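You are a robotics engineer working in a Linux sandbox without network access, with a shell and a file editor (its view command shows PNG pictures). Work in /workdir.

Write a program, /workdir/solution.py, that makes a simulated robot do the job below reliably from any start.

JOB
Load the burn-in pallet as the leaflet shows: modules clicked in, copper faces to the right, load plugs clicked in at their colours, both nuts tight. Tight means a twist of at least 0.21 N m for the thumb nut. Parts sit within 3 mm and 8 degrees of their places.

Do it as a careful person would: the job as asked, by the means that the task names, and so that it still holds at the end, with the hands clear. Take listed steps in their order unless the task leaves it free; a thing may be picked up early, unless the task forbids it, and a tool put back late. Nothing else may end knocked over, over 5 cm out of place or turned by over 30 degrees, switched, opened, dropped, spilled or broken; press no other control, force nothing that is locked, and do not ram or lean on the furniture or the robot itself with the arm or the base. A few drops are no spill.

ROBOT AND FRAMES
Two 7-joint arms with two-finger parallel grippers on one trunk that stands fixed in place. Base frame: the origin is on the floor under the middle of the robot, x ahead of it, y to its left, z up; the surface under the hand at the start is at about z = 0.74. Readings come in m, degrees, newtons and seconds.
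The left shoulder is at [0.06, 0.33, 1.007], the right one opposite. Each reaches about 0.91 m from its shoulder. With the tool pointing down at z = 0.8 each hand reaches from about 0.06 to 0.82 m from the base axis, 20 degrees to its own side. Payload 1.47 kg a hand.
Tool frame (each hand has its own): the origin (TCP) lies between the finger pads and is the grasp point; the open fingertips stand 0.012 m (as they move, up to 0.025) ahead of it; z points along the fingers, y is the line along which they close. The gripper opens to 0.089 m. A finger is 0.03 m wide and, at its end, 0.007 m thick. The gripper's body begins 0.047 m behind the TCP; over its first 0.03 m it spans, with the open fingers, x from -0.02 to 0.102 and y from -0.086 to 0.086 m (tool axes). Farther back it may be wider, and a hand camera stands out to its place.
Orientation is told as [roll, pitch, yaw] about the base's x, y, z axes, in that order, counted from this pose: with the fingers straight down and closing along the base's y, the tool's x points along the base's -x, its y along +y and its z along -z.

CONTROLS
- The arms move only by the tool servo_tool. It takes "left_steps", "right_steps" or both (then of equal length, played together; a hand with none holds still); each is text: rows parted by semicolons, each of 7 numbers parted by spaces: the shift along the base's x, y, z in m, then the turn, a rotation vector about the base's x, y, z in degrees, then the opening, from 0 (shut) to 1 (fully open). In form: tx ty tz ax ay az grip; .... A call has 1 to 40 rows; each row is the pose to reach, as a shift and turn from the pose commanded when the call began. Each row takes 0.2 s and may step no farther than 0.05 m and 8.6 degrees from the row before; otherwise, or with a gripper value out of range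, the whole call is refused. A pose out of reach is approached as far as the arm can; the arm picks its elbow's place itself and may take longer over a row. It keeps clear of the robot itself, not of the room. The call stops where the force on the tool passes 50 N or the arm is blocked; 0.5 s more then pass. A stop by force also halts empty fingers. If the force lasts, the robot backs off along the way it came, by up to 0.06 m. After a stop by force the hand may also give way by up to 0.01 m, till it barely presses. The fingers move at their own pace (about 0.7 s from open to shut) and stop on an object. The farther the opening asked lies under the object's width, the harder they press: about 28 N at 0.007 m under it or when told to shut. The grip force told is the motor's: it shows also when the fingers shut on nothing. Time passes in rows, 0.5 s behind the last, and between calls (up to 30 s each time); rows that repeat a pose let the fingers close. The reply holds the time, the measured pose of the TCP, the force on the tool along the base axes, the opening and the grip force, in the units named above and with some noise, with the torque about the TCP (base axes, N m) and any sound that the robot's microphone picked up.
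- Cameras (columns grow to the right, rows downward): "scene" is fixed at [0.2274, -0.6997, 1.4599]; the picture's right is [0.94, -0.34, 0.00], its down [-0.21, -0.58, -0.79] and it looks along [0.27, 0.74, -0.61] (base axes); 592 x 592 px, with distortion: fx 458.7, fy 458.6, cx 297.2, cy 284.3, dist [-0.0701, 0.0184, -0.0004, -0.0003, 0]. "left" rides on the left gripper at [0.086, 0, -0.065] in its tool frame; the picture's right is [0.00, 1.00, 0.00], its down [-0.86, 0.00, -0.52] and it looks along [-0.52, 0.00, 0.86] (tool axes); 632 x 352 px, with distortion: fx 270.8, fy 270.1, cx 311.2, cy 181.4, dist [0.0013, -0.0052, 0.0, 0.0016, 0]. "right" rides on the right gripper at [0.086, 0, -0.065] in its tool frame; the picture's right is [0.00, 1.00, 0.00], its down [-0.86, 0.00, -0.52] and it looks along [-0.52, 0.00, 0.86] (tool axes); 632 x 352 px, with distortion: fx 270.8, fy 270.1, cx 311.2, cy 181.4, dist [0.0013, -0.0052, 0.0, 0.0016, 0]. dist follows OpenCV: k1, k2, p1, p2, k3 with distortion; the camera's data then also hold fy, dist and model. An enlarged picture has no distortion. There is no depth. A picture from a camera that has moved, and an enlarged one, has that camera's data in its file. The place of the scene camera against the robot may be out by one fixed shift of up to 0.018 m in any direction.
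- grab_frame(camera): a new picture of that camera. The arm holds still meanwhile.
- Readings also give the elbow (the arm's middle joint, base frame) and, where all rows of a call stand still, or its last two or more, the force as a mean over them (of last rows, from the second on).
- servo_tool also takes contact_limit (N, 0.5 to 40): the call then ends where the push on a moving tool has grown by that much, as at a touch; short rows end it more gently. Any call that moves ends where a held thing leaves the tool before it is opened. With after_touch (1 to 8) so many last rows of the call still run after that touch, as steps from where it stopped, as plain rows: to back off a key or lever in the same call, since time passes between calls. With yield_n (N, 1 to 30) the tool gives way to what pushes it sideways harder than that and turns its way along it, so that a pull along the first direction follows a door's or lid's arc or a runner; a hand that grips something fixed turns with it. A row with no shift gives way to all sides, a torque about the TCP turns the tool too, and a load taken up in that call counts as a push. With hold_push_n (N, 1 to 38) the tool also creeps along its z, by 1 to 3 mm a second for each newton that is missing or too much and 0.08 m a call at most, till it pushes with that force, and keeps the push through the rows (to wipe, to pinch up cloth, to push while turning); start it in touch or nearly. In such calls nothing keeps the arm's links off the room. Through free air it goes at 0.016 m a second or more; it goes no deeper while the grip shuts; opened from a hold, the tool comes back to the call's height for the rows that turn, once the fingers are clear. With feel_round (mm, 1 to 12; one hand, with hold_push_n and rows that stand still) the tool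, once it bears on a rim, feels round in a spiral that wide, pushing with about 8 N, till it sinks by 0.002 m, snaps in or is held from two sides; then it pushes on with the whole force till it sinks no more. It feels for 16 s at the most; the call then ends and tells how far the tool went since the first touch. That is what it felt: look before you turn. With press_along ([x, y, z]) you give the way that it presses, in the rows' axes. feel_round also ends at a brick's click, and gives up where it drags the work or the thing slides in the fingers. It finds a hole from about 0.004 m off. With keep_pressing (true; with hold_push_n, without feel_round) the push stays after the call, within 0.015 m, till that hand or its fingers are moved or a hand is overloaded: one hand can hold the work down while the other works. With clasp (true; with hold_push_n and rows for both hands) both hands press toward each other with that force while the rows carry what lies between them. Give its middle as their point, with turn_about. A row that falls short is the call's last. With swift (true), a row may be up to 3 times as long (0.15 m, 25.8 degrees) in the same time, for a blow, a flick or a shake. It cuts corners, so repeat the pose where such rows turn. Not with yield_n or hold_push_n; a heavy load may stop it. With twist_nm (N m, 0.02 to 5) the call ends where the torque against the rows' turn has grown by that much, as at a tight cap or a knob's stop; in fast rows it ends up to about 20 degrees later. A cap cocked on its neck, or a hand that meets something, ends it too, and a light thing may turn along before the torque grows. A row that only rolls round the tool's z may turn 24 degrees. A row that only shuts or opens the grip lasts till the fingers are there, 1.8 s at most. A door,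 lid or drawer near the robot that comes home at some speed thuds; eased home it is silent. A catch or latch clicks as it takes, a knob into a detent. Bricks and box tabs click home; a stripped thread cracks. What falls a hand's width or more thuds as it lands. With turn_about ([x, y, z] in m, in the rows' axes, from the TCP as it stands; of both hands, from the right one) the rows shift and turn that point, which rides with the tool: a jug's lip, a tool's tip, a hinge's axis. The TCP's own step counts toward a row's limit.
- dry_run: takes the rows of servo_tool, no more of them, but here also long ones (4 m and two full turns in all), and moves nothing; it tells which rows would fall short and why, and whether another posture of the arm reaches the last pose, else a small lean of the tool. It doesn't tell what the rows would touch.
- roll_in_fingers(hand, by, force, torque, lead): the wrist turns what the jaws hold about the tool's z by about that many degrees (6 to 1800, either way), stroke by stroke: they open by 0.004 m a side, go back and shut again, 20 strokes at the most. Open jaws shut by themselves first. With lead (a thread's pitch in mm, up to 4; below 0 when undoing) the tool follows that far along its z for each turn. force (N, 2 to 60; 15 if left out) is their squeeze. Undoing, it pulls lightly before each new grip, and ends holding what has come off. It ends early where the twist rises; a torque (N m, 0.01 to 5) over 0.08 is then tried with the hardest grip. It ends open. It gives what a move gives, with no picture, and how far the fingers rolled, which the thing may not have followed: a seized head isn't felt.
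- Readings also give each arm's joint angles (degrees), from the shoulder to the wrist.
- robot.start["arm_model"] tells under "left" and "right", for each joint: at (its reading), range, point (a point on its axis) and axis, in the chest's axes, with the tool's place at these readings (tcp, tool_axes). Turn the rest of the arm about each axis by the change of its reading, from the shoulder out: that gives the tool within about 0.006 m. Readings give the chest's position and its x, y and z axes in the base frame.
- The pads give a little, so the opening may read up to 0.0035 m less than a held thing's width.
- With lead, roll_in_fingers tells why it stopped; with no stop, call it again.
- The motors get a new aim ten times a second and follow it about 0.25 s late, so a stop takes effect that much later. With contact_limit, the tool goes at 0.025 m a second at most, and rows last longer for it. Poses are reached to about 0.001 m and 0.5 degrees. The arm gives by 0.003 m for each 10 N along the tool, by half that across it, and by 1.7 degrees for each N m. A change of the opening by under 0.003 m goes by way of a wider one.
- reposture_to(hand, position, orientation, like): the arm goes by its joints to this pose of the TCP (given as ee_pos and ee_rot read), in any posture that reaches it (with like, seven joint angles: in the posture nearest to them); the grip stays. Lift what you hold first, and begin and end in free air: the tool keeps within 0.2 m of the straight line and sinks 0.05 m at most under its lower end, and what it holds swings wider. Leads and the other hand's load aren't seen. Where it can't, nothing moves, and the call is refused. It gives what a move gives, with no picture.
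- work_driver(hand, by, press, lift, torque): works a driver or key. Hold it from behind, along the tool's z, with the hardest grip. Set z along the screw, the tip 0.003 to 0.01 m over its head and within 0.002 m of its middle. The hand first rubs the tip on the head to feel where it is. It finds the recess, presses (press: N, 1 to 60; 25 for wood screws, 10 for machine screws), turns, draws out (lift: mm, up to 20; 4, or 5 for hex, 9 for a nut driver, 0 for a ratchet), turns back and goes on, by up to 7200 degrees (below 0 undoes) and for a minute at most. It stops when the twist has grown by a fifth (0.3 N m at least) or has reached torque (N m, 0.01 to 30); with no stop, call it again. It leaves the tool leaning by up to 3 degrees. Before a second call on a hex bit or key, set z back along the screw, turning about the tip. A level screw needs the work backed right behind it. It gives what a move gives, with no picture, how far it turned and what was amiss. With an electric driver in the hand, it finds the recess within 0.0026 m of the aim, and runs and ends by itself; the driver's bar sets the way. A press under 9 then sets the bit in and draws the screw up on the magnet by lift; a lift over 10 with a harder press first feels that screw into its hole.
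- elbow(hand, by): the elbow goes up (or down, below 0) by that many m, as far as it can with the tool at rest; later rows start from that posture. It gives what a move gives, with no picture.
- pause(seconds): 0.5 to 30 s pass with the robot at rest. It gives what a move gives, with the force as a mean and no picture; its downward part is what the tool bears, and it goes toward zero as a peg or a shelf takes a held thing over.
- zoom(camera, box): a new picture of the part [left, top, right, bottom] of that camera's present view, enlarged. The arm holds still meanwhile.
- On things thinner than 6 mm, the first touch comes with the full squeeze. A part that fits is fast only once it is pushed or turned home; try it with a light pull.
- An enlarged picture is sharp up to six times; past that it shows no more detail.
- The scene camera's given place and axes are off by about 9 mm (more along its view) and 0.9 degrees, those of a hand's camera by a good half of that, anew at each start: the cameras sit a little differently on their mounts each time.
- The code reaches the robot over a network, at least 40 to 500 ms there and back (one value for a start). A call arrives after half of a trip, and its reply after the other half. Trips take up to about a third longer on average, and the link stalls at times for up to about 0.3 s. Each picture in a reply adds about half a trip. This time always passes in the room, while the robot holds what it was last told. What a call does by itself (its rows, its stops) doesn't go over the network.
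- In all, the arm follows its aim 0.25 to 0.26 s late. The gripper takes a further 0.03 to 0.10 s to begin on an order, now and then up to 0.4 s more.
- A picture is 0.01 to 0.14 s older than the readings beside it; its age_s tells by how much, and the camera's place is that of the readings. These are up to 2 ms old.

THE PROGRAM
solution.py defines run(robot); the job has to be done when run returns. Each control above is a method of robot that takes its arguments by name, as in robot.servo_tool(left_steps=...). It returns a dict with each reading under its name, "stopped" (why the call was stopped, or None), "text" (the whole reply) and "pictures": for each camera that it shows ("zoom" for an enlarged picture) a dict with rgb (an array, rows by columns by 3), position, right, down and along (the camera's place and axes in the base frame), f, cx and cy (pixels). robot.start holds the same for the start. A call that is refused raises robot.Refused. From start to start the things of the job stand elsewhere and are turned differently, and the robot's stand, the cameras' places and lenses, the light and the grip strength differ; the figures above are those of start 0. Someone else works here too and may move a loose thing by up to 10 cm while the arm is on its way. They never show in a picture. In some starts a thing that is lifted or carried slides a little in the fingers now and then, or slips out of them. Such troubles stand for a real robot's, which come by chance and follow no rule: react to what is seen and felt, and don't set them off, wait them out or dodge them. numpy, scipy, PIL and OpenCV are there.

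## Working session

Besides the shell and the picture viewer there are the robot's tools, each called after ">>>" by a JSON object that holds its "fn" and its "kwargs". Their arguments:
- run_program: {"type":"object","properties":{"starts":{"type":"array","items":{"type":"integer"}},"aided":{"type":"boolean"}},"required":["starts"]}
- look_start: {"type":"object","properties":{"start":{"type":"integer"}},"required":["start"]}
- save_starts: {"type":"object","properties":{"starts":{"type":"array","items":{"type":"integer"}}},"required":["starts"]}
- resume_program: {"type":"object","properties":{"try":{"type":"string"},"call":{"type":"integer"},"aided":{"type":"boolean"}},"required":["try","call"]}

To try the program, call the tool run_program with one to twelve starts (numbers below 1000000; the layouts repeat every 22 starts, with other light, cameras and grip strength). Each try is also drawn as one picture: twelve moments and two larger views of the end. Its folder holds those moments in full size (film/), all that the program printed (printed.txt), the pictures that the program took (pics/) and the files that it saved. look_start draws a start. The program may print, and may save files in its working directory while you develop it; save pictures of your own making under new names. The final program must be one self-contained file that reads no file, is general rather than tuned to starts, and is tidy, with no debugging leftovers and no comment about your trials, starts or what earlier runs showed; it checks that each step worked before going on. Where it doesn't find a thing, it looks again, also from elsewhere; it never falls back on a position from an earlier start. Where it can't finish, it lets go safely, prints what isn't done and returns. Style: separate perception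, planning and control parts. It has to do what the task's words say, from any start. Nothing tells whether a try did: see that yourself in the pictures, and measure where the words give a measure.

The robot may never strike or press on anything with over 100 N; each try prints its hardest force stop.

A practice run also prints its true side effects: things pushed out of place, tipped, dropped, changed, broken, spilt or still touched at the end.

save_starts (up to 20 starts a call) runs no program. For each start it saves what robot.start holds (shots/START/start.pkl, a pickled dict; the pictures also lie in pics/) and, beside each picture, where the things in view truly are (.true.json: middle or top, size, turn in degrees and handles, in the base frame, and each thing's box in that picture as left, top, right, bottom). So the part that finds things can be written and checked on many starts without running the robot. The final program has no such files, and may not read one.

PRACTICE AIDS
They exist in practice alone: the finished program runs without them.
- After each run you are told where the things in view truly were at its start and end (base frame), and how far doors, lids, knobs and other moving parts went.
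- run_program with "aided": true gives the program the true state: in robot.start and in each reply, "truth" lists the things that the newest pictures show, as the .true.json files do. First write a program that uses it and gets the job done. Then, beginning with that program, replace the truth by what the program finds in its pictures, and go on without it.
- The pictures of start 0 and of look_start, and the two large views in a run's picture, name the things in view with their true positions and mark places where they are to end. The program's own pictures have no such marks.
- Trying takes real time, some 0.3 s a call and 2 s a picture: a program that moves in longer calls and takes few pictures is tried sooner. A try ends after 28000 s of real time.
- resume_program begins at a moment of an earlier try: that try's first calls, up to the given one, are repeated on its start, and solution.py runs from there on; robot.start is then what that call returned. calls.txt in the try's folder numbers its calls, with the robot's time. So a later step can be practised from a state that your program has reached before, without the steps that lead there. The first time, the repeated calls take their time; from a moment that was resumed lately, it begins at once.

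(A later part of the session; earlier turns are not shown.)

```bash
cd /workdir; cat src/50_arm* src/52_mover* src/54_scout*
```

```text
# =============================================================================
# Control: one arm
# =============================================================================

FULL_OPENING = 0.089
FAST, STEADY, FINE = 0.047, 0.008, 0.002
ROW_TURN, CALL_ROWS, CALL_TURN = 8.2, 40, 160.0
TREMOR_BY_STEP = ((FINE, STEADY, FAST), (0.0005, 0.0009, 0.0024))
STIFFNESS, LIGHT_TOUCH = 1400.0, 3.0
WHOLE_PICTURE = [0, 0, 632, 352]


class Arm:
    """Moves one hand through absolute poses and keeps its latest readings.

    Rows count from the commanded pose, which the robot does not tell. It is tracked as the aim, with
    a doubt (m) that says how much the readings, which tremble with each move, may correct it.
    """

    def __init__(self, robot, hand):
        self.robot, self.hand, self.camera = robot, hand, Camera()
        self.reply, self.offsets, self.clicks = robot.start, [], 0
        self.aim, self.doubt, self.opening = self.reading, 0.001, FULL_OPENING

    def _read(self, name):
        return self.reply[f"{self.hand}_{name}"]

    @property
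    def reading(self):
        turned = Rotation.from_euler("xyz", self._read("ee_rot"), degrees=True).as_matrix()
        return Pose(self._read("ee_pos"), turned @ TOOL_DOWN)

    @property
    def offset(self):
        """What to add to the arm's readings so that they agree with its camera's places."""
        return self.camera.shift + (np.median(self.offsets[-25:], axis=0) if self.offsets else 0.0)

    @property
    def pose(self):
        return self.reading.shifted(self.offset)

    @property
    def target(self):
        """The pose that the arm was last told to hold."""
        return self.aim.shifted(self.offset)

    @property
    def joints(self):
        return np.array(self._read("joint angles"))

    @property
    def width(self):
        return self._read("gripper_width")

    @property
    def force(self):
        return np.array(self.reply.get(f"{self.hand}_mean force") or self._read("force"))

    @property
    def stopped(self):
        return self.reply["stopped"] or ""

    def _note(self, reply):
        self.reply = reply
        self.clicks += any(word in str(reply.get("heard", "")) for word in ("snap", "click"))

    def _servo(self, poses, **options):
        grip = np.clip(self.opening / FULL_OPENING, 0.0, 1.0)
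        rows = [(*(pose.p - self.aim.p), *rotation_vector(pose.R @ self.aim.R.T), grip) for pose in poses]
        text = "; ".join(" ".join(f"{value:.5f}" for value in row) for row in rows)
        self._note(self.robot.servo_tool(**{f"{self.hand}_steps": text}, **options))

    def _track(self, path):
        """Update the aim after a call along a path; True if the hand got to its end."""
        distance, angle = path[-1].gap(self.reading)
        if "on the row's line" in self.stopped:
            self.aim, self.doubt = nearest_on(path, self.reading.p), np.hypot(self.doubt, 0.0005)
            return False
        if self.stopped or distance > 0.012 + 2 * self.doubt or angle > 3.0:
            self.aim, self.doubt = self.reading, 0.004
            return False
        steps = [max(shift, 0.004 * degrees) for shift, degrees in map(Pose.gap, path, path[1:])]
        tremor = np.interp(max([step for step in steps if step > 1e-4][-3:], default=FAST), *TREMOR_BY_STEP)
        trust = self.doubt ** 2 / (self.doubt ** 2 + tremor ** 2 + (np.linalg.norm(self.force) / STIFFNESS) ** 2 / 2)
        self.aim, self.doubt = path[-1].toward(self.reading, trust), np.hypot(self.doubt * np.sqrt(1 - trust), 0.0001)
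        return True

    def follow(self, path, step=FAST, **options):
        """Move through the poses of a path; True if the hand arrived."""
        rows = [pose.shifted(-self.offset) for pose in path]
        while rows:
            rows = evenly_spaced([self.aim, *rows], step, ROW_TURN)
            call = list(itertools.takewhile(lambda pose: self.aim.gap(pose)[1] < CALL_TURN, rows[:CALL_ROWS]))
            rows = rows[len(call):]
            self._servo(call, **options)
            if not self._track([self.aim, *call]):
                return False
        return True

    def creep(self, path, force=LIGHT_TOUCH):
        """Move slowly through the poses of a path; False if something was met on the way."""
        return self.follow(path, 0.005, contact_limit=force)

    def jump(self, pose):
        """Go to a pose by the joints, into the easiest posture; False if the robot refuses."""
        aim = pose.shifted(-self.offset)
        angles = Rotation.from_matrix(aim.R @ TOOL_DOWN).as_euler("xyz", degrees=True)
        try:
            self._note(self.robot.reposture_to(hand=self.hand, position=aim.p.tolist(), orientation=angles.tolist(),
                                               like=best_postures(self.hand, [pose])[0][0].tolist()))
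        except self.robot.Refused:
            return False
        self.doubt = 0.0002
        return self._track([aim, aim])

    def set_fingers(self, opening):
        self.opening = opening
        self._servo([self.aim] * 2)

    def press(self, force, rows=3, **options):
        """Push straight down with a force, then ease off."""
        self._servo([self.aim] * rows, hold_push_n=force, press_along=[0, 0, -1], **options)
        if "the measured one" in self.stopped:
            self.aim, self.doubt = self.reading, 0.0007
        else:
            self.aim, self.doubt = Pose(self.reading.p - self.force / STIFFNESS, self.aim.R), 0.0015
            self.follow([Pose(self.pose.p, self.aim.R)], STEADY)

    def roll(self, degrees, torque):
        """Turn a nut along its thread; returns how far the fingers rolled, and whether they met the torque."""
        self._note(self.robot.roll_in_fingers(hand=self.hand, by=degrees, force=15, torque=torque,
                                              lead=float(np.sign(degrees)) * THREAD_PITCH))
        self.aim, self.doubt, self.opening = self.reading, 0.001, self.width
        return abs(float(self.reply.get("fingers rolled", 0.0))), "torque asked for" in self.stopped

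    def look(self):
        view = View(self.robot.zoom(camera=self.hand, box=WHOLE_PICTURE)["pictures"]["zoom"], self.camera, self.width)
        self.offsets.append(view.tool.p - self.camera.shift - self.reading.p)
        return view
# =============================================================================
# Control: getting about
# =============================================================================


class Mishap(Exception):
    """A step did not work; the bench has to be looked at again round a point."""

    def __init__(self, what, where):
        super().__init__(what)
        self.where = np.array(where)


class Stuck(Exception):
    """The job cannot be finished."""


@dataclass
class Load:
    """A part in the fingers: its width, its pose in the tool frame, and that pose as the camera last saw it."""
    thing: Thing
    width: float
    held: Pose
    seen: Pose


class Mover:
    """Takes one hand at a time about the bench, with its load, while the other is parked."""

    def __init__(self, robot):
        self.arms = {hand: Arm(robot, hand) for hand in SHOULDER}
        self.arm = self.bench = self.load = None

    def surroundings(self):
        """The points that ride with the tool, the relief that they have to clear, and its floor."""
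        arm, load = self.arm, self.load
        points = hand_points(round(max(arm.opening, arm.width), 3), round(arm.width, 3))
        if load:
            points = np.vstack([points, load.held(part_points(load.thing.kind))])
        if not self.bench:
            return points, np.zeros(FINE_CHART.shape), ROUGH_FLOOR
        return points, self.bench.relief(ROUTE_MARGIN, without=[load.thing] if load else []), self.bench.floor

    def use(self, hand):
        if self.arm is not self.arms[hand]:
            self.park()
            self.arm = self.arms[hand]
        return self.arm

    def park(self):
        if self.arm:
            self._cross(PARKED[self.arm.hand])
            self.arm.jump(PARKED[self.arm.hand])
            self.arm = None

    def check_load(self):
        """Note where the load is now, or raise a mishap if it has left the fingers."""
        load = self.load
        if load:
            load.thing.pose = self.arm.pose * load.held
            if self.arm.width < load.width - 0.006:
                self.load = None
                self.bench.forget(load.thing)
                raise Mishap(f"the {load.thing} slipped out of the fingers", load.thing.middle)

    def _cross(self, goal):
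        """Go over everything toward a pose; returns the pose reached, or None if the arm fell short."""
        arm = self.arm
        path = plan_route(arm.hand, arm.target, arm.joints[6], goal, *self.surroundings())
        arrived = arm.follow(path + path[-1:])
        self.check_load()
        return path[-1] if arrived else None

    def go(self, goal):
        """Go to a pose in free air, feeling the way where that lies low."""
        arm = self.arm
        reached = self._cross(goal)
        if not reached:
            self.park()
            reached = self.use(arm.hand) and self._cross(goal)
        if not reached or (reached.gap(goal)[0] > 0.001 and not arm.creep([goal, goal])):
            self.check_load()
            self.rise()
            raise Mishap("the way is blocked", goal.p)
        self.check_load()

    def hover(self, tool, least=HOVER):
        """Go to just above a pose."""
        self.go(hover_over(tool, *self.surroundings(), least))

    def rise(self, least=0.0):
        """Go straight up until hand and load are clear of everything."""
        start = self.arm.target
        top = hover_over(start, *self.surroundings(), least)
        self.arm.follow([start.toward(top, 0.004 / max(top.p[2] - start.p[2], 0.004)), top, top], STEADY)
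        self.check_load()

    def look_from(self, pose):
        self.go(pose)
        return self.arm.look()
# =============================================================================
# Control: looking
# =============================================================================

WELL_CALIBRATED = 0.6
LOOK_DISTANCE, LOOK_REACH = 0.26, 0.17


class Scout:
    """Takes the cameras round and keeps the state of the bench true."""

    def __init__(self, mover):
        self.mover = mover

    @property
    def bench(self):
        return self.mover.bench

    def sweep(self, hand):
        arm, views = self.mover.use(hand), []
        arm.opening = 0.0
        for pose in sweep_poses(hand):
            arm.follow(swing_path(hand, arm.target, arm.joints[6], pose) + [pose, pose])
            views.append(arm.look())
        return views

    def survey(self):
        """Find the pallet, calibrate both cameras on it, and find all else."""
        for _ in range(3):
            sweeps = {hand: self.sweep(hand) for hand in SHOULDER}
            for views in sweeps.values():
                balance_white(views)
            views = sum(sweeps.values(), [])
            pallet, close_views = self.calibrate(sweeps, guess_pallet(views, ROUGH_FLOOR))
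            if pallet:
                self.mover.bench = Bench(pallet, read_labels(pallet, views + close_views))
                self.bench.map_surface(views)
                self.bench.search(views)
                self.bench.map_clutter(views)
                return
        raise Stuck("the pallet was not found")

    def calibrate(self, sweeps, guesses):
        """The pallet's pose and the views taken of it, once both cameras agree on it."""
        fits, views = {}, []
        for hand in reversed(sweeps):
            self.mover.use(hand).camera.shift[:] = 0.0
            close = [self.mover.look_from(pose) for pose in calibration_poses(hand, guesses[0])]
            fits[hand], support = calibrate(guesses, close, sweeps[hand])
            if support < WELL_CALIBRATED:
                return None, []
            guesses, views = [fits[hand]], views + close
        if farthest_move(PALLET, *fits.values()) > 0.005:
            return None, []
        pallet = Pose.toward(*fits.values(), 0.5)
        for hand, fit in fits.items():
            self.mover.arms[hand].camera.shift[:] = pallet.p - fit.p
        return pallet, views

    def look_round(self, point, count=3):
        """Views of a point from several sides, by the hand that holds a load or else the nearer one."""
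        mover = self.mover
        if not mover.load:
            distances = {hand: np.linalg.norm(point - SHOULDER[hand]) - 0.08 * (arm is mover.arm)
                         for hand, arm in mover.arms.items()}
            mover.use(min(distances, key=distances.get)).opening = 0.0
        point = np.array([*point[:2], self.bench.floor + 0.02])
        return [mover.look_from(pose) for pose in viewpoints(mover.arm.hand, point, LOOK_DISTANCE, count, *mover.surroundings())]

    def refresh(self, point):
        """Look again at all that lies round a point."""
        views = self.look_round(point)
        if not self.bench.follow_pallet(views):
            self.find_pallet()
        self.bench.update(views, point[:2] - LOOK_REACH, point[:2] + LOOK_REACH)

    def find_pallet(self):
        for _ in range(2):
            if self.bench.find_pallet(self.look_round(self.bench.pallet.middle)):
                return
        raise Stuck("the pallet was not found again")

    def find(self, wanted):
        """Look wherever something unknown lies, then all over the bench, until a test finds what is wanted."""
        for _ in range(2):
            for spot in self.bench.unknown_spots(LOOK_REACH / 2):
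                self.refresh(spot)
                if wanted():
                    return True
            self.bench.update(sum((self.sweep(hand) for hand in SHOULDER), []), *AREA)
            if wanted():
                return True
        return False

    def sight(self, thing, views):
        """Refit a thing to views; returns the change of its pose."""
        before = thing.pose
        if not self.bench.confirm(thing, views, shift=0.008, degrees=8.0):
            raise Mishap(f"the {thing} is not where it was", thing.middle)
        return thing.pose * before.inverse()
```

```bash
cd /workdir; cat src/56_handler* src/58_job* dev/harness.py
```

```text
# =============================================================================
# Control: handling a part
# =============================================================================

AS_PLANNED = 0.004
SEATED = 0.002
TIGHTENING_TORQUE = 0.3


class Handler:
    """Picks parts up, and puts them into their seats or down on the bench."""

    def __init__(self, mover, scout):
        self.mover, self.scout = mover, scout
        self.tightened = {}

    @property
    def bench(self):
        return self.mover.bench

    @property
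    def arm(self):
        return self.mover.arm

    def run(self, thing, carry, x):
        """Do one carry, toward the seat at x."""
        if not self.take_hold(thing, carry):
            return
        if carry.use == "slide":
            self.slide(carry)
            return
        self.mover.rise(0.02)
        if carry.use == "fit":
            self.fit(carry.place, x)
        else:
            self.set_down(carry.place)

    def take_hold(self, thing, carry):
        """Shut the fingers on a part; False if it lies too far from where the carry was planned for."""
        mover, before = self.mover, thing.pose
        if thing.kind is BAR:
            self.scout.sight(thing, self.scout.look_round(thing.middle, 2))
        arm = mover.use(carry.hand)
        arm.opening = carry.pick.opening
        mover.hover(thing.pose * before.inverse() * carry.pick.tool)
        self.scout.sight(thing, [arm.look()])
        if farthest_move(thing.kind, before, thing.pose) > AS_PLANNED:
            return False
        part, tool = (thing.pose * before.inverse() * pose for pose in (carry.pick.part, carry.pick.tool))
        arm.creep([tool.raised(arm.target.p[2] - tool.p[2]), *(tool.raised(FINE * k) for k in (3, 2, 1, 0))])
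        if arm.pose.p[2] > tool.p[2] + 0.0035:
            mover.rise()
            raise Mishap(f"the hand met something on its way to the {thing}", thing.middle)
        arm.set_fingers(0.0)
        view = arm.look()
        held = squared_by_pads(carry.grasp.inverse(), view.tool.inverse() * part)
        if abs(arm.width - carry.width) > 0.003:
            arm.set_fingers(carry.pick.opening)
            mover.rise()
            raise Mishap(f"the fingers missed the {thing}", thing.middle)
        thing.holder = None
        mover.load = Load(thing, arm.width, held, view)
        return True

    def look_at_load(self):
        """Take a picture, and note how the load has slid in the fingers; returns the picture."""
        load, view = self.mover.load, self.arm.look()
        self.mover.check_load()
        return view

    def line_up(self, stop, x=None):
        """Hover over a stop, on the bench or in the seat at x; returns it as load and pallet now are."""
        mover, load, pallet = self.mover, self.mover.load, self.bench.pallet
        kind = load.thing.kind
        for _ in range(5):
            before = pallet.pose
            mover.hover(stop.tool, HOVER if x is None else (FITTINGS[kind].entry + 10) * MM)
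            view = self.look_at_load()
            if x is not None and not self.bench.follow_pallet([view]):
                self.scout.find_pallet()
            part = pallet.pose * before.inverse() * stop.part
            tool = part * load.held.inverse()
            if farthest_move(kind, stop.tool * load.held, part) < AS_PLANNED and tool.gap(stop.tool)[1] < 3:
                return Stop(part, tool, stop.opening, 0)
            planner = Planner(self.bench, load.thing)
            site = planner.site(part) if x is None else planner.seat(x)
            stop = site.stop_for(self.arm.hand, load.held.inverse(), load.width)
            if not stop:
                break
        raise Mishap(f"the {load.thing} cannot be put down as it is held", load.thing.middle)

    def let_go(self, opening, pose, holder=None):
        thing, self.mover.load = self.mover.load.thing, None
        thing.pose, thing.holder = pose, holder
        self.arm.set_fingers(opening)
        self.mover.rise(HOVER)

    def set_down(self, stop):
        arm, load = self.arm, self.mover.load
        stop = self.line_up(stop)
        arm.creep([stop.tool.raised(arm.target.p[2] - stop.tool.p[2]), *(stop.tool.raised(FINE * k) for k in range(3, -3, -1))])
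        self.mover.check_load()
        if arm.pose.p[2] > stop.tool.p[2] + 0.006:
            self.mover.rise(HOVER)
            raise Mishap(f"the {load.thing} met something on its way down", stop.part.p)
        self.let_go(stop.opening, stop.part)

    def slide(self, carry):
        shift = carry.place.part.p - carry.pick.part.p
        arm, thing = self.arm, self.mover.load.thing
        start = arm.target
        arm.creep([start.raised(0.001), start.raised(0.001).shifted(shift), start.shifted(shift)], force=8.0)
        self.let_go(carry.place.opening, thing.pose.shifted((arm.target.p - start.p) * (1, 1, 0)))

    def fit(self, stop, x):
        thing = self.mover.load.thing
        fitting = FITTINGS[thing.kind]
        for _ in range(3):
            stop = self.line_up(stop, x)
            if self.insert(stop.tool, fitting):
                if thing.kind is NUT:
                    self.screw_on(stop, x)
                else:
                    self.let_go(stop.opening, stop.part, self.bench.pallet)
                self.check_seated(thing)
                return
            self.mover.rise(fitting.entry * MM)
        raise Mishap(f"the {thing} does not go in", thing.middle)

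    def insert(self, tool, fitting):
        """Lower the load into its seat, feeling for the way in where it bears on a rim; True once it is home."""
        arm, clicks, entry = self.arm, self.arm.clicks, fitting.entry * MM

        def height():
            self.mover.check_load()
            return arm.pose.p[2] - tool.p[2]

        def is_home():
            return height() < 2 * SEATED and arm.clicks > clicks if fitting.clicks else height() < SEATED

        way = [entry + FINE * k for k in range(3, -3, -1) if entry + FINE * k > 3 * FINE] + [FINE * k for k in range(3, -3, -1)]
        arm.creep([tool.raised(level) for level in (arm.target.p[2] - tool.p[2], *way)])
        for _ in range(3):
            if is_home():
                break
            if height() < SEATED:
                arm.press(fitting.push, rows=8)
                return arm.clicks > clicks or self.is_fast()
            before = height()
            arm.press(fitting.push, feel_round=4)
            if not is_home() and height() > SEATED:
                arm.creep([arm.target.raised(level - height()) for level in way if level < height()])
            if height() > before - 0.001:
                break
        return is_home()

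    def is_fast(self):
        """Try the load with a light pull."""
        start = self.arm.target
        held_back = not self.arm.creep([start.raised(0.001 * k) for k in range(1, 7)], force=2.5)
        self.arm.creep([start])
        return held_back

    def tighten(self, turns):
        """Turn the nut between the fingers until it is tight, by so many turns at most; True if it got tight."""
        left = 360.0 * turns
        while left > 30:
            rolled, tight = self.arm.roll(min(left, 1800), TIGHTENING_TORQUE)
            left -= max(rolled, 90)
            if tight:
                return True
        return False

    def screw_on(self, stop, x):
        arm, nut, pallet = self.arm, self.mover.load.thing, self.bench.pallet
        way = FITTINGS[NUT].z - TIGHT_NUT_Z
        tight = self.tighten(way / THREAD_PITCH + 2)
        self.tightened[nut] = arm.hand, pallet.pose.inverse() * stop.tool.raised(-way * MM), stop.opening
        self.let_go(stop.opening, stop.part.raised(-way * MM), pallet)

    def retighten(self, nut):
        """Try a seated nut again; True if it is tight."""
        hand, tool, opening = self.tightened[nut]
        arm, pallet = self.mover.use(hand), self.bench.pallet
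        arm.opening = opening
        for _ in range(2):
            self.mover.hover(pallet.pose * tool)
            if self.bench.follow_pallet([arm.look()]):
                break
            self.scout.find_pallet()
        tool = pallet.pose * tool
        tight = arm.creep([tool.raised(arm.target.p[2] - tool.p[2]), *(tool.raised(FINE * k) for k in (3, 2, 1, 0))])
        tight = tight and self.tighten(2)
        self.mover.rise(HOVER)
        return tight

    def check_seated(self, thing):
        if not (self.bench.shows(thing, [self.arm.look()]) or self.bench.shows(thing, self.scout.look_round(thing.middle))):
            self.bench.forget(thing)
            raise Mishap(f"the {thing} is not in its seat", thing.middle)

    def free_hand(self):
        """Put whatever is held down on the bare bench."""
        mover = self.mover
        for _ in range(3):
            load = mover.load
            stop = load and Planner(self.bench, load.thing).set_down(self.arm.hand, load.held.inverse(), load.width)
            if stop:
                try:
                    self.set_down(stop)
                except Mishap:
                    continue
# =============================================================================
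# Control: the job
# =============================================================================

SPARE_ATTEMPTS = 12


class Job:
    """The steps of the leaflet, in their order."""

    def __init__(self, robot):
        self.mover = Mover(robot)
        self.scout = Scout(self.mover)
        self.handler = Handler(self.mover, self.scout)
        self.tight = set()

    @property
    def bench(self):
        return self.mover.bench

    def do(self):
        for arm in self.mover.arms.values():
            arm.jump(PARKED[arm.hand])
        self.scout.survey()
        for kind in PARTS:
            self.load_all(kind)
        self.tight = {nut for nut in self.bench.of_kind(NUT) if self.handler.retighten(nut)}

    def load_all(self, kind):
        mishap = None
        for _ in range(2 * PARTS[kind] + SPARE_ATTEMPTS):
            try:
                if mishap:
                    self.handler.free_hand()
                    self.scout.refresh(mishap.where)
                    mishap = None
                if not self.bench.empty_seats(kind):
                    return
                self.advance(kind)
            except Mishap as trouble:
                mishap = trouble
        raise Stuck(str(mishap or f"a {kind.name} cannot be brought to its seat"))

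    def advance(self, kind):
        """Bring a part into the next seat, or nearer to it."""
        if not next_seat(self.bench, kind)[1] and not self.scout.find(lambda: next_seat(self.bench, kind)[1]):
            raise Stuck(f"a {kind.name} was not found")
        x, things = next_seat(self.bench, kind)
        plan = plan_next(self.bench, things, x)
        if not plan:
            raise Mishap(f"the {things[0]} cannot be reached", things[0].middle)
        self.handler.run(*plan, x)

    def not_done(self):
        if not self.bench:
            return ["everything"]
        left = [f"{len(self.bench.empty_seats(kind))} x {kind.name}" for kind in PARTS if self.bench.empty_seats(kind)]
        return left + ["tightening the nuts"] * (len(self.tight) < PARTS[NUT])

    def finish(self):
        self.handler.free_hand()
        self.mover.park()


def run(robot):
    job = Job(robot)
    try:
        job.do()
    except (Stuck, Mishap, robot.Refused) as trouble:
        print(f"Stopped: {trouble}.")
    job.finish()
    print(f"Not done: {', '.join(job.not_done())}." if job.not_done() else "The pallet is loaded.")


# ---- development harness (not part of the final program) ----
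import os as _os, pickle as _pickle, time as _time, traceback as _tb, functools as _ft
np.set_printoptions(precision=1, suppress=True, linewidth=220)
_KINDS = {k.name: k for k in (PALLET, RACK, *PARTS)}


def _f(v):
    if isinstance(v, Pose): return 'P(%s y%.1f t%.1f)' % (' '.join('%.1f' % x for x in v.p * 1e3), split_rotation(v.R)[1] if v.R[2, 2] < 0 else v.yaw, min(tilt_of(v.R), 180 - tilt_of(v.R)))
    if isinstance(v, Thing): return '%s@%s' % (v, _f(v.pose))
    if isinstance(v, Stop): return 'Stop(%s o%.0f L%d)' % (_f(v.tool), v.opening * 1e3, v.lean)
    if isinstance(v, Carry): return 'Carry(%s %s w%.0f c%.1f %s %s)' % (v.use, v.hand, v.width * 1e3, v.cost, _f(v.pick), _f(v.place))
    if isinstance(v, Kind): return v.name
    if isinstance(v, (float, np.floating)): return '%.3f' % v
    if isinstance(v, np.ndarray): return str(v * 1e3) if v.size < 5 else 'arr'
    if isinstance(v, (list, tuple)): return '[%s]' % ' '.join(map(_f, v)) if len(v) < 4 else '[%d]' % len(v)
    if isinstance(v, (str, int, bool, np.bool_, np.integer)) or v is None: return str(v)
    return '.'


def _d(a, b, about=np.zeros(3)):
    return 'd%s r%s' % ((b(about) - a(about)) * 1e3, rotation_vector(b.R @ a.R.T))


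class _Spy:
    def __init__(s, robot):
        s.r, s.start, s.Refused, s.n, s.t = robot, robot.start, robot.Refused, 0, 0
        s.f, s.rec, s.truth, s.job, s.t0 = open('log.txt', 'w'), open('replies.pkl', 'wb'), [], None, _time.time()

    def log(s, *a): print(*a, file=s.f, flush=True)

    def __getattr__(s, name):
        def call(**kw):
            s.n += 1
            try: r = getattr(s.r, name)(**kw)
            except s.Refused as e:
                s.log('  #%d %s REFUSED %s' % (s.n, name, e)); raise
            _pickle.dump((s.n, name, kw, {k: v for k, v in r.items() if k not in ('pictures', 'arm_model')}), s.rec); s.rec.flush()
            if r.get('truth'): s.truth = r['truth']
            h = kw.get('hand') or kw.get('camera') or ('left' if 'left_steps' in kw else 'right')
            if name == 'zoom': s.log('  #%d zoom %s' % (s.n, h[0])); return r
            s.t = r['time_s']
            rows = kw.get(h + '_steps', '').count(';') + 1
            opts = ' '.join('%s=%s' % (k[:7], v) for k, v in kw.items() if k in ('contact_limit', 'hold_push_n', 'feel_round', 'by', 'twist_nm'))
            more = [l[:150] for l in r['text'].split('\n') if not l.startswith(('left_', 'right_', 'chest', 'time_s', 'left joints', 'right joints', 'stops so far', 'truth'))]
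            more = [l.replace('the force on the tool changed by as much as was asked; the commanded pose now lies on the row\'s line, as far along as the tool got', 'TOUCH')[:130] for l in more]
            s.log('  #%d %.0fs %s %s n%d %s' % (s.n, s.t, name[:5], h[0], rows, opts), np.array(r[h + '_ee_pos']) * 1e3, r[h + '_ee_rot'], 'F', np.array(r.get(h + '_mean force') or r[h + '_force']), 'w%.1f' % (r[h + '_gripper_width'] * 1e3), 'q', np.int32(r[h + '_joint angles']) if name[:5] == 'repos' or rows > 12 else '', more or '')
            return r
        return call


def _state(job):
    B, m = job.bench, job.mover
    return dict(floor=B.floor, sockets=B.sockets, surface=np.packbits(B.surface), leaflets=np.uint8(B.leaflets * 500), clutter=np.uint8(B.clutter * 500 + .5),
                things=[(x.kind.name, x.pose.p, x.pose.R, x.colour, x.holder and x.holder.kind.name) for x in B.things], active=m.arm and m.arm.hand,
                arms={h: dict(mount=(a.camera.mount.p, a.camera.mount.R), shift=a.camera.shift, gains=a.camera.gains, aim=(a.aim.p, a.aim.R), doubt=a.doubt, opening=a.opening, offsets=a.offsets) for h, a in m.arms.items()})


def _restore(job, D):
    th, m = D['things'], job.mover
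    B = m.bench = Bench(Pose(*th[0][1:3]), D['sockets']); B.floor = D['floor']
    B.surface = np.unpackbits(D['surface'])[:B.surface.size].reshape(B.surface.shape) > 0
    B.leaflets, B.clutter = np.float32(D['leaflets']) / 500, np.float32(D['clutter']) / 500
    things = [Thing(_KINDS[name], Pose(p, R), c) for name, p, R, c, h in th[1:]]
    B.things += things
    for t, e in zip(things, th[1:]): t.holder = B.of_kind(_KINDS[e[4]])[0] if e[4] else None
    for h, a in m.arms.items():
        d = D['arms'][h]; a.camera.mount, a.camera.shift, a.camera.gains = Pose(*d['mount']), d['shift'], d['gains']
        a.aim, a.doubt, a.opening, a.offsets = Pose(*d['aim']), d['doubt'], d['opening'], d['offsets']
    m.arm = D['active'] and m.arms[D['active']]


def _trace(spy, owner, name, after=None):
    fn = owner[name] if isinstance(owner, dict) else getattr(owner, name)

    @_ft.wraps(fn)
    def traced(*a, **kw):
        t0, args = _time.process_time(), a if isinstance(owner, dict) else a[1:]
        text = ' '.join(_f(v) for v in args)
        if after is None: spy.log('>', name, text)
        try: r = fn(*a, **kw)
        except (Mishap, Stuck) as e:
            if not hasattr(e, 'told'): e.told = 1; spy.log('!! MISHAP', e, _f(getattr(e, 'where', None)))
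            raise
        if after: 
            more = after(r, *a)
            if more is not None: spy.log('  =', name, more, 'cpu%.1f' % (_time.process_time() - t0))
        return r
    owner.__setitem__(name, traced) if isinstance(owner, dict) else setattr(owner, name, traced)


_real_run = run


def run(robot):
    spy, G = _Spy(robot), globals()
    spy.n = DEV.get('call', 0) if robot.start['time_s'] > 0 else 0

    def truth_of(kind, pose):
        near = [(np.linalg.norm((pose(kind.middle) - t['centre'])[:2]), i) for i, t in enumerate(spy.truth) if kind.name in t['name']]
        if not near or min(near)[0] > .12: return ''
        t = spy.truth[min(near)[1]]
        return 'truth-est %s yaw %s tilt %s' % ((t['centre'] - pose(kind.middle)) * 1e3, t.get('yaw'), t.get('tilt'))
    for owner, names in ((Handler, ('run', 'take_hold', 'fit', 'set_down', 'slide', 'screw_on', 'retighten', 'free_hand', 'is_fast')), (Scout, ('survey', 'refresh', 'find', 'find_pallet', 'look_round')), (Mover, ('park',))):
        for name in names: _trace(spy, owner, name)
    _trace(spy, G, 'calibrate', lambda r, g, c, o: '%s mount %s' % (_f(r), _d(Pose(), c[0].camera.mount)))
    _trace(spy, G, 'plan_next', lambda r, *a: _f(a[2]))
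    def load_spy(r, h):
        L = h.mover.load
        _pickle.dump(dict(kind=L.thing.kind.name, held=(L.held.p, L.held.R)), open('load_%d.pkl' % spy.n, 'wb'))
        return '%s %s' % (L.thing, truth_of(L.thing.kind, r.tool * L.held))
    _trace(spy, Handler, 'look_at_load', load_spy)
    _trace(spy, G, 'squared_by_pads', lambda r, planned, actual: 'actual %s kept %s' % (_d(planned, actual), _d(planned, r)))
    _trace(spy, Handler, 'insert', lambda r, h, tool, f: '%s off %s clicks %d' % (r, (h.bench.pallet.pose.R.T @ (h.arm.pose.p - tool.p)) * 1e3, h.arm.clicks))
    _trace(spy, Handler, 'tighten', lambda r, *a: r)
    _trace(spy, Bench, 'search', lambda r, B, *a: 'missing %s found %s' % ([k.name for k in B.missing()], ' '.join('%s:%.2f%s' % (t.kind.name[-4:], m, '*' * (t in B.things)) for m, t in sorted(r, key=lambda e: -e[0]) if m > .3)))
    last = {}
    settle, follow = G['refit'], Bench.follow_pallet
    def settle_spy(*a, **kw):
        last['fit'] = settle(*a, **kw); last['from'] = a[1]; return last['fit']
    G['refit'] = settle_spy
    told = lambda r, B, t, v, *a: '%s %s views %d match %.2f %s %s' % (t, r, len(v), last['fit'][1], _d(last['from'], last['fit'][0], t.kind.middle), truth_of(t.kind, last['fit'][0]))
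    _trace(spy, Bench, 'confirm', told); _trace(spy, Bench, 'shows', told)
    def follow_spy(B, views):
        before = B.pallet.pose; r = follow(B, views); c = B.covers(B.pallet)
        spy.log('  = follow_pallet', r, _d(before, B.pallet.pose), 'sup %.2f n %d' % (edge_support(PALLET.shape, B.pallet.pose, views, c), sum(s.count for s in scan_edges(PALLET.shape, B.pallet.pose, views, MM, c))))
        return r
    Bench.follow_pallet = follow_spy
    advance, do = Job.advance, Job.do
    def advance_spy(job, kind):
        spy.log('== ADVANCE', kind.name, 'call', spy.n, 't %.0f real %.0f cpu %.0f' % (spy.t, _time.time() - spy.t0, _time.process_time()))
        _pickle.dump(_state(job), open('state_%d.pkl' % spy.n, 'wb'))
        DEV['count'] = DEV.get('count', 0) + 1
        if kind.name == DEV.get('until') or DEV['count'] > DEV.get('most', 999): raise Stuck('dev stop')
        return advance(job, kind)
    Job.advance = advance_spy
    if robot.start['time_s'] > 0:
        Scout.survey = lambda self: None
        def do_resumed(job):
            _restore(job, _pickle.load(open('/workdir/runs/%s/state_%d.pkl' % (DEV['try'], DEV['call']), 'rb')))
            replies = open('/workdir/runs/%s/replies.pkl' % DEV['try'], 'rb')
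            while True:
                n, name, kw, r = _pickle.load(replies)
                if name != 'zoom':
                    for a in job.mover.arms.values(): a.reply = r
                if n >= DEV['call']: break
            jump, Arm.jump = Arm.jump, lambda *a: setattr(Arm, 'jump', jump) if a[0].hand == 'right' else None
            do(job)
        Job.do = do_resumed
        if 'left_ee_pos' not in robot.start: spy.start = dict(robot.start, **{h + k: v for h in SHOULDER for k, v in (('_ee_pos', [0, 0, 0]), ('_ee_rot', [0, 0, 0]))})
    try: _real_run(spy)
    except Exception:
        spy.log(_tb.format_exc()); print('CRASH', _tb.format_exc()[-600:])
    spy.log('== END t %.0f real %.0f cpu %.0f' % (spy.t, _time.time() - spy.t0, _time.process_time()))
```

View /workdir/start0/pics/000_scene.png

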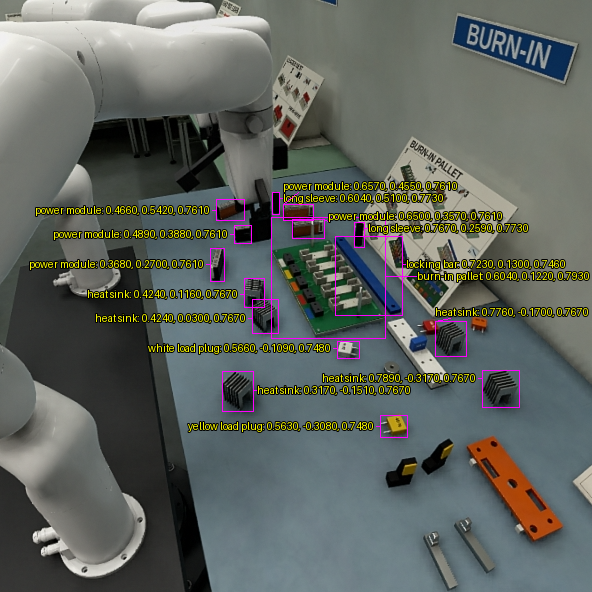

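```bash
cd /workdir; ls runs | tail -20; ls runs/017_start1 | head; cat dev/r.py dev/d.py dev/t5.py dev/ed.py; cat dev/h4.py
```

```text
012_start15
012_start16
012_start17
012_start7
012_start8
012_start9
013_start18
013_start19
014_start16
014_start4
015_start3
015_start4
016_start0
016_start3
017_start0
017_start1
017_start2
017_start3
017_start4
017_start5
calls.txt
film
film.png
load_103.pkl
load_119.pkl
load_134.pkl
load_151.pkl
load_165.pkl
load_179.pkl
load_193.pkl
"""Offline access to a try's recorded calls (development)."""
from d import *
import glob,json,os
from PIL import Image
class Try:
    def __init__(s,name):
        s.dir=glob.glob('/workdir/runs/%s'%name)[0]; s.calls={}
        f=open(s.dir+'/replies.pkl','rb')
        try:
            while True: n,name,kw,r=pickle.load(f); s.calls[n]=(name,kw,r)
        except (EOFError,pickle.UnpicklingError): pass
        s.states=sorted(int(p.split('_')[-1][:-4]) for p in glob.glob(s.dir+'/state_*.pkl'))
    def state(s,n):
        k=max([k for k in s.states if k<=n] or s.states[:1]); return pickle.load(open(s.dir+'/state_%d.pkl'%k,'rb'))
    def bench(s,n):
        D=s.state(n);th=D['things'];B=Bench(Pose(*th[0][1:3]),D['sockets']);B.floor=D['floor']
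        B.surface=np.unpackbits(D['surface'])[:B.surface.size].reshape(B.surface.shape)>0
        B.leaflets,B.clutter=np.float32(D['leaflets'])/500,np.float32(D['clutter'])/500
        things=[Thing(KINDS[name],Pose(p,R),c) for name,p,R,c,h in th[1:]];B.things+=things
        for t,e in zip(things,th[1:]): t.holder=B.of_kind(KINDS[e[4]])[0] if e[4] else None
        return B
    def view(s,n):
        hand=s.calls[n][1]['camera'];d=s.state(n)['arms'][hand]
        files=sorted(glob.glob(s.dir+'/pics/*_zoom.json'),key=lambda p:int(os.path.basename(p).split('_')[0]));zs=[k for k in s.calls if s.calls[k][0]=='zoom']
        p=files[zs.index(n)+len(files)-len(zs) if zs[0]>10 else zs.index(n)];pic=json.load(open(p));pic['rgb']=np.array(Image.open(p[:-4]+'png').convert('RGB'))
        k=max(k for k in s.calls if k<n and s.calls[k][0]!='zoom')
        return View(pic,Camera(Pose(*d['mount']),d['shift'],d['gains']),s.calls[k][2][hand+'_gripper_width'])
    def truth(s,n): return s.calls[n][2].get('truth')
def save(ims,cols=2,name='/tmp/m.png'):
    h=max(i.shape[0] for i in ims);w=max(i.shape[1] for i in ims);rows=-(-len(ims)//cols)
    out=np.zeros((h*rows,w*cols,3),np.uint8)
    for k,i in enumerate(ims): out[k//cols*h:k//cols*h+i.shape[0],k%cols*w:k%cols*w+i.shape[1]]=i
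    Image.fromarray(out).save(name)
"""Offline data access (development)."""
import sys,pickle,time; sys.path.insert(0,'/workdir/dev')
from load import load
load(globals())
from sheet import sheet
def data(n):
    S=pickle.load(open('/workdir/data/shots%d.pkl'%n,'rb'));T=pickle.load(open('/workdir/data/truth%d.pkl'%n,'rb'))
    cams={h:Camera() for h in('left','right')}
    return [View(s,cams[s['cam']],.0888) for s in S],T,cams
def draw(view,things,scale=1,covers=()):
    im=cv2.resize(view.rgb,None,fx=scale,fy=scale,interpolation=cv2.INTER_CUBIC)
    for shape,pose in things:
        P=pose(shape.edges_from(pose.inverse()(view.pose.p))[0]);P=P[view.sees(P,covers)]
        for u,v in view.project(P)[0]: cv2.circle(im,(int(((u+.5)*scale-.5)*16),int(((v+.5)*scale-.5)*16)),10,(255,0,255),-1,cv2.LINE_AA,4)
    return im
def calibrated(n):
    V,T,cams=data(n);r,m=pickle.load(open('/workdir/data/cal.pkl','rb'))[n]
    for h in cams: cams[h].mount=Pose(*m[h])
    return V,T,cams,Pose(*r[0]).toward(Pose(*r[1]),.5)
def prepared(n):
    V,T,cams,P=calibrated(n);r,m=pickle.load(open('/workdir/data/cal.pkl','rb'))[n]
    for i,h in enumerate(cams): cams[h].shift=P.p-r[i][0]; balance_white(V[10*i:10*i+6])
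    return V,T,cams,P
KINDS={k.name:k for k in (PALLET,RACK,*PARTS)}
def bench_of(n):
    D=pickle.load(open('/workdir/data/bench%d.pkl'%n,'rb'));th=D['things']
    B=Bench(Pose(*th[0][1:3]),D['sockets']);B.surface,B.leaflets,B.clutter=D['surface'],D['leaflets'],D['clutter']
    for name,p,R,c,h in th[1:]: B.things.append(Thing(KINDS[name],Pose(p,R),c,B.of_kind(RACK)[0] if h else None))
    return B
def crop(view,thing,size=44,scale=3,over=True,label=''):
    u,v=view.project(thing.middle)[0];im=draw(view,[(thing.kind.shape,thing.pose)] if over else [],scale)
    im=cv2.getRectSubPix(im,(2*size*scale,2*size*scale),(float(u*scale),float(v*scale)));cv2.putText(im,label,(3,14),0,.5,(255,255,0),1);return im
from d import *
ims=[]
for n in eval(sys.argv[1]):
    V,T,cams=data(n);S=V[:6]+V[10:16];t0=time.time()
    for i in (0,10): balance_white(V[i:i+6])
    G=guess_pallet(S,ROUGH_FLOOR);r=[]
    for i in (0,10):
        p,s=calibrate(G,V[i+6:i+10],V[i:i+6]);r.append((p,s));G=[p]
    P=r[0][0].toward(r[1][0],.5)
    for (p,s),c in zip(r,cams.values()): c.shift=P.p-p.p
    B=Bench(P,read_labels(P,V));t1=time.time();B.map_surface(S);F=B.search(S);t2=time.time();B.map_clutter(S)
    t=[t for t in T if t['name']=='burn-in pallet'][0]
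    print('layout',n,'%.2f %.2f'%(r[0][1],r[1][1]),round(wrap(P.yaw-t['yaw']),1),[c[0] for c in sorted(B.sockets,key=B.sockets.get)],'missing',[k.name for k in B.missing()],'t %.0f %.0f %.0f'%(t1-t0,t2-t1,time.time()-t2))
    o=[]
    for kind in (RACK,*PARTS):
        ok=[m for m,t in F if t.kind is kind and t in B.things];bad=[m for m,t in F if t.kind is kind and not any(t.overlaps(x) for x in B.things if x.kind is kind)]
        o.append('%s %.2f/%.2f'%(kind.name.split()[-1],min(ok+[1]),max(bad+[0])))
    print('    ',' '.join(o),'racked',[('%.2f'%m) for m,t in B.racked_plugs(S)])
    for t in T:
        d,x=min(((np.linalg.norm((x.middle-t['centre'])[:2]),x) for x in B.things),key=lambda e:e[0])
        if d>.002 or x.kind.name not in t['name'] or x.colour not in t['name'] or (x.kind is MODULE and abs(wrap(x.pose.yaw-t['yaw']))>2): print('     ??',t['name'],t['centre'],t['yaw'],x,x.middle,x.pose.yaw)
    pickle.dump(dict(floor=B.floor,sockets=B.sockets,surface=B.surface,leaflets=B.leaflets,clutter=B.clutter,things=[(x.kind.name,x.pose.p,x.pose.R,x.colour,x.holder is not None) for x in B.things]),open('/workdir/data/bench%d.pkl'%n,'wb'))
"""Small text-editing helpers (development)."""
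def sub(f,a,b):
    f='/workdir/'+f;s=open(f).read(); assert s.count(a)==1,(f,s.count(a),a); open(f,'w').write(s.replace(a,b))
def between(f,a,b,new):
    f='/workdir/'+f;s=open(f).read(); assert s.count(a)==1,(f,s.count(a),a); i=s.index(a); j=s.index(b,i+1) if b else len(s); open(f,'w').write(s[:i]+new+s[j:])
from h1 import *
import re,random,io,contextlib
random.seed(int(sys.argv[2]))
T=Try(sys.argv[1]);log=open(T.dir+'/log.txt').read().split('\n')
trip=[]
for i,l in enumerate(log):
    if l.startswith('> refresh'):
        pt=np.array(re.findall(r'-?[\d.]+',l),float)*1e-3;ks=[]
        for m in log[i+1:i+30]:
            if 'zoom' in m: ks.append(int(m.split()[0][1:]))
            if 'follow_pallet' in m: break
        if len(ks)==3 and all(np.linalg.norm(pt[:2]-p[:2])>.08 for p,_ in trip): trip.append((pt,ks))
print(len(trip))
ims=[]
for pt,ks in trip[:9]:
    V=[T.view(k) for k in ks];B=T.bench(ks[0])
    near=[t for t in B.things if t.kind in PARTS and t.holder is None and np.abs(t.middle-pt)[:2].max()<.13 and len(views_of(t.middle,V,3))>1]
    for t in random.sample(near,min(2,len(near))):
        B.things.remove(t)
        with contextlib.redirect_stdout(io.StringIO()): out=hunt(B,t.kind,t.colour,V,pt)
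        B.things.append(t)
        own=edge_support(t.kind.shape,t.pose,V,B.covers(t))*tone_support(t.kind.shape,t.pose,V,B.covers(t),t.colour)
        if not out: print(ks,t,'none');continue
        m,e,o,f=out[0];g=min(farthest_move(t.kind,f.pose,p) for p in t.kind.twin_poses(t.pose))
        print(ks,t,'own %.2f found %.2f*%.2f off %.1f'%(own,e,o,g*1e3),'<<<<' if g>.004 else '',flush=True)
        if g>.004: ims+=[crop(v,f,size=50,scale=2,label='%s %.2f'%(t,m)) for v in V]
    kind=random.choice(list(PARTS));colour=random.choice(COLOURS) if kind is PLUG else ''
    with contextlib.redirect_stdout(io.StringIO()): out=hunt(B,kind,colour,V,pt)
    if out:
        m,e,o,f=out[0];print('   false',f,'%.2f*%.2f'%(e,o),f.middle,flush=True)
        if m>.5: ims+=[crop(v,f,size=50,scale=2,label='F %s %.2f'%(f,m)) for v in V]
if ims: save(ims,9,'/tmp/m%s.png'%sys.argv[2])
```

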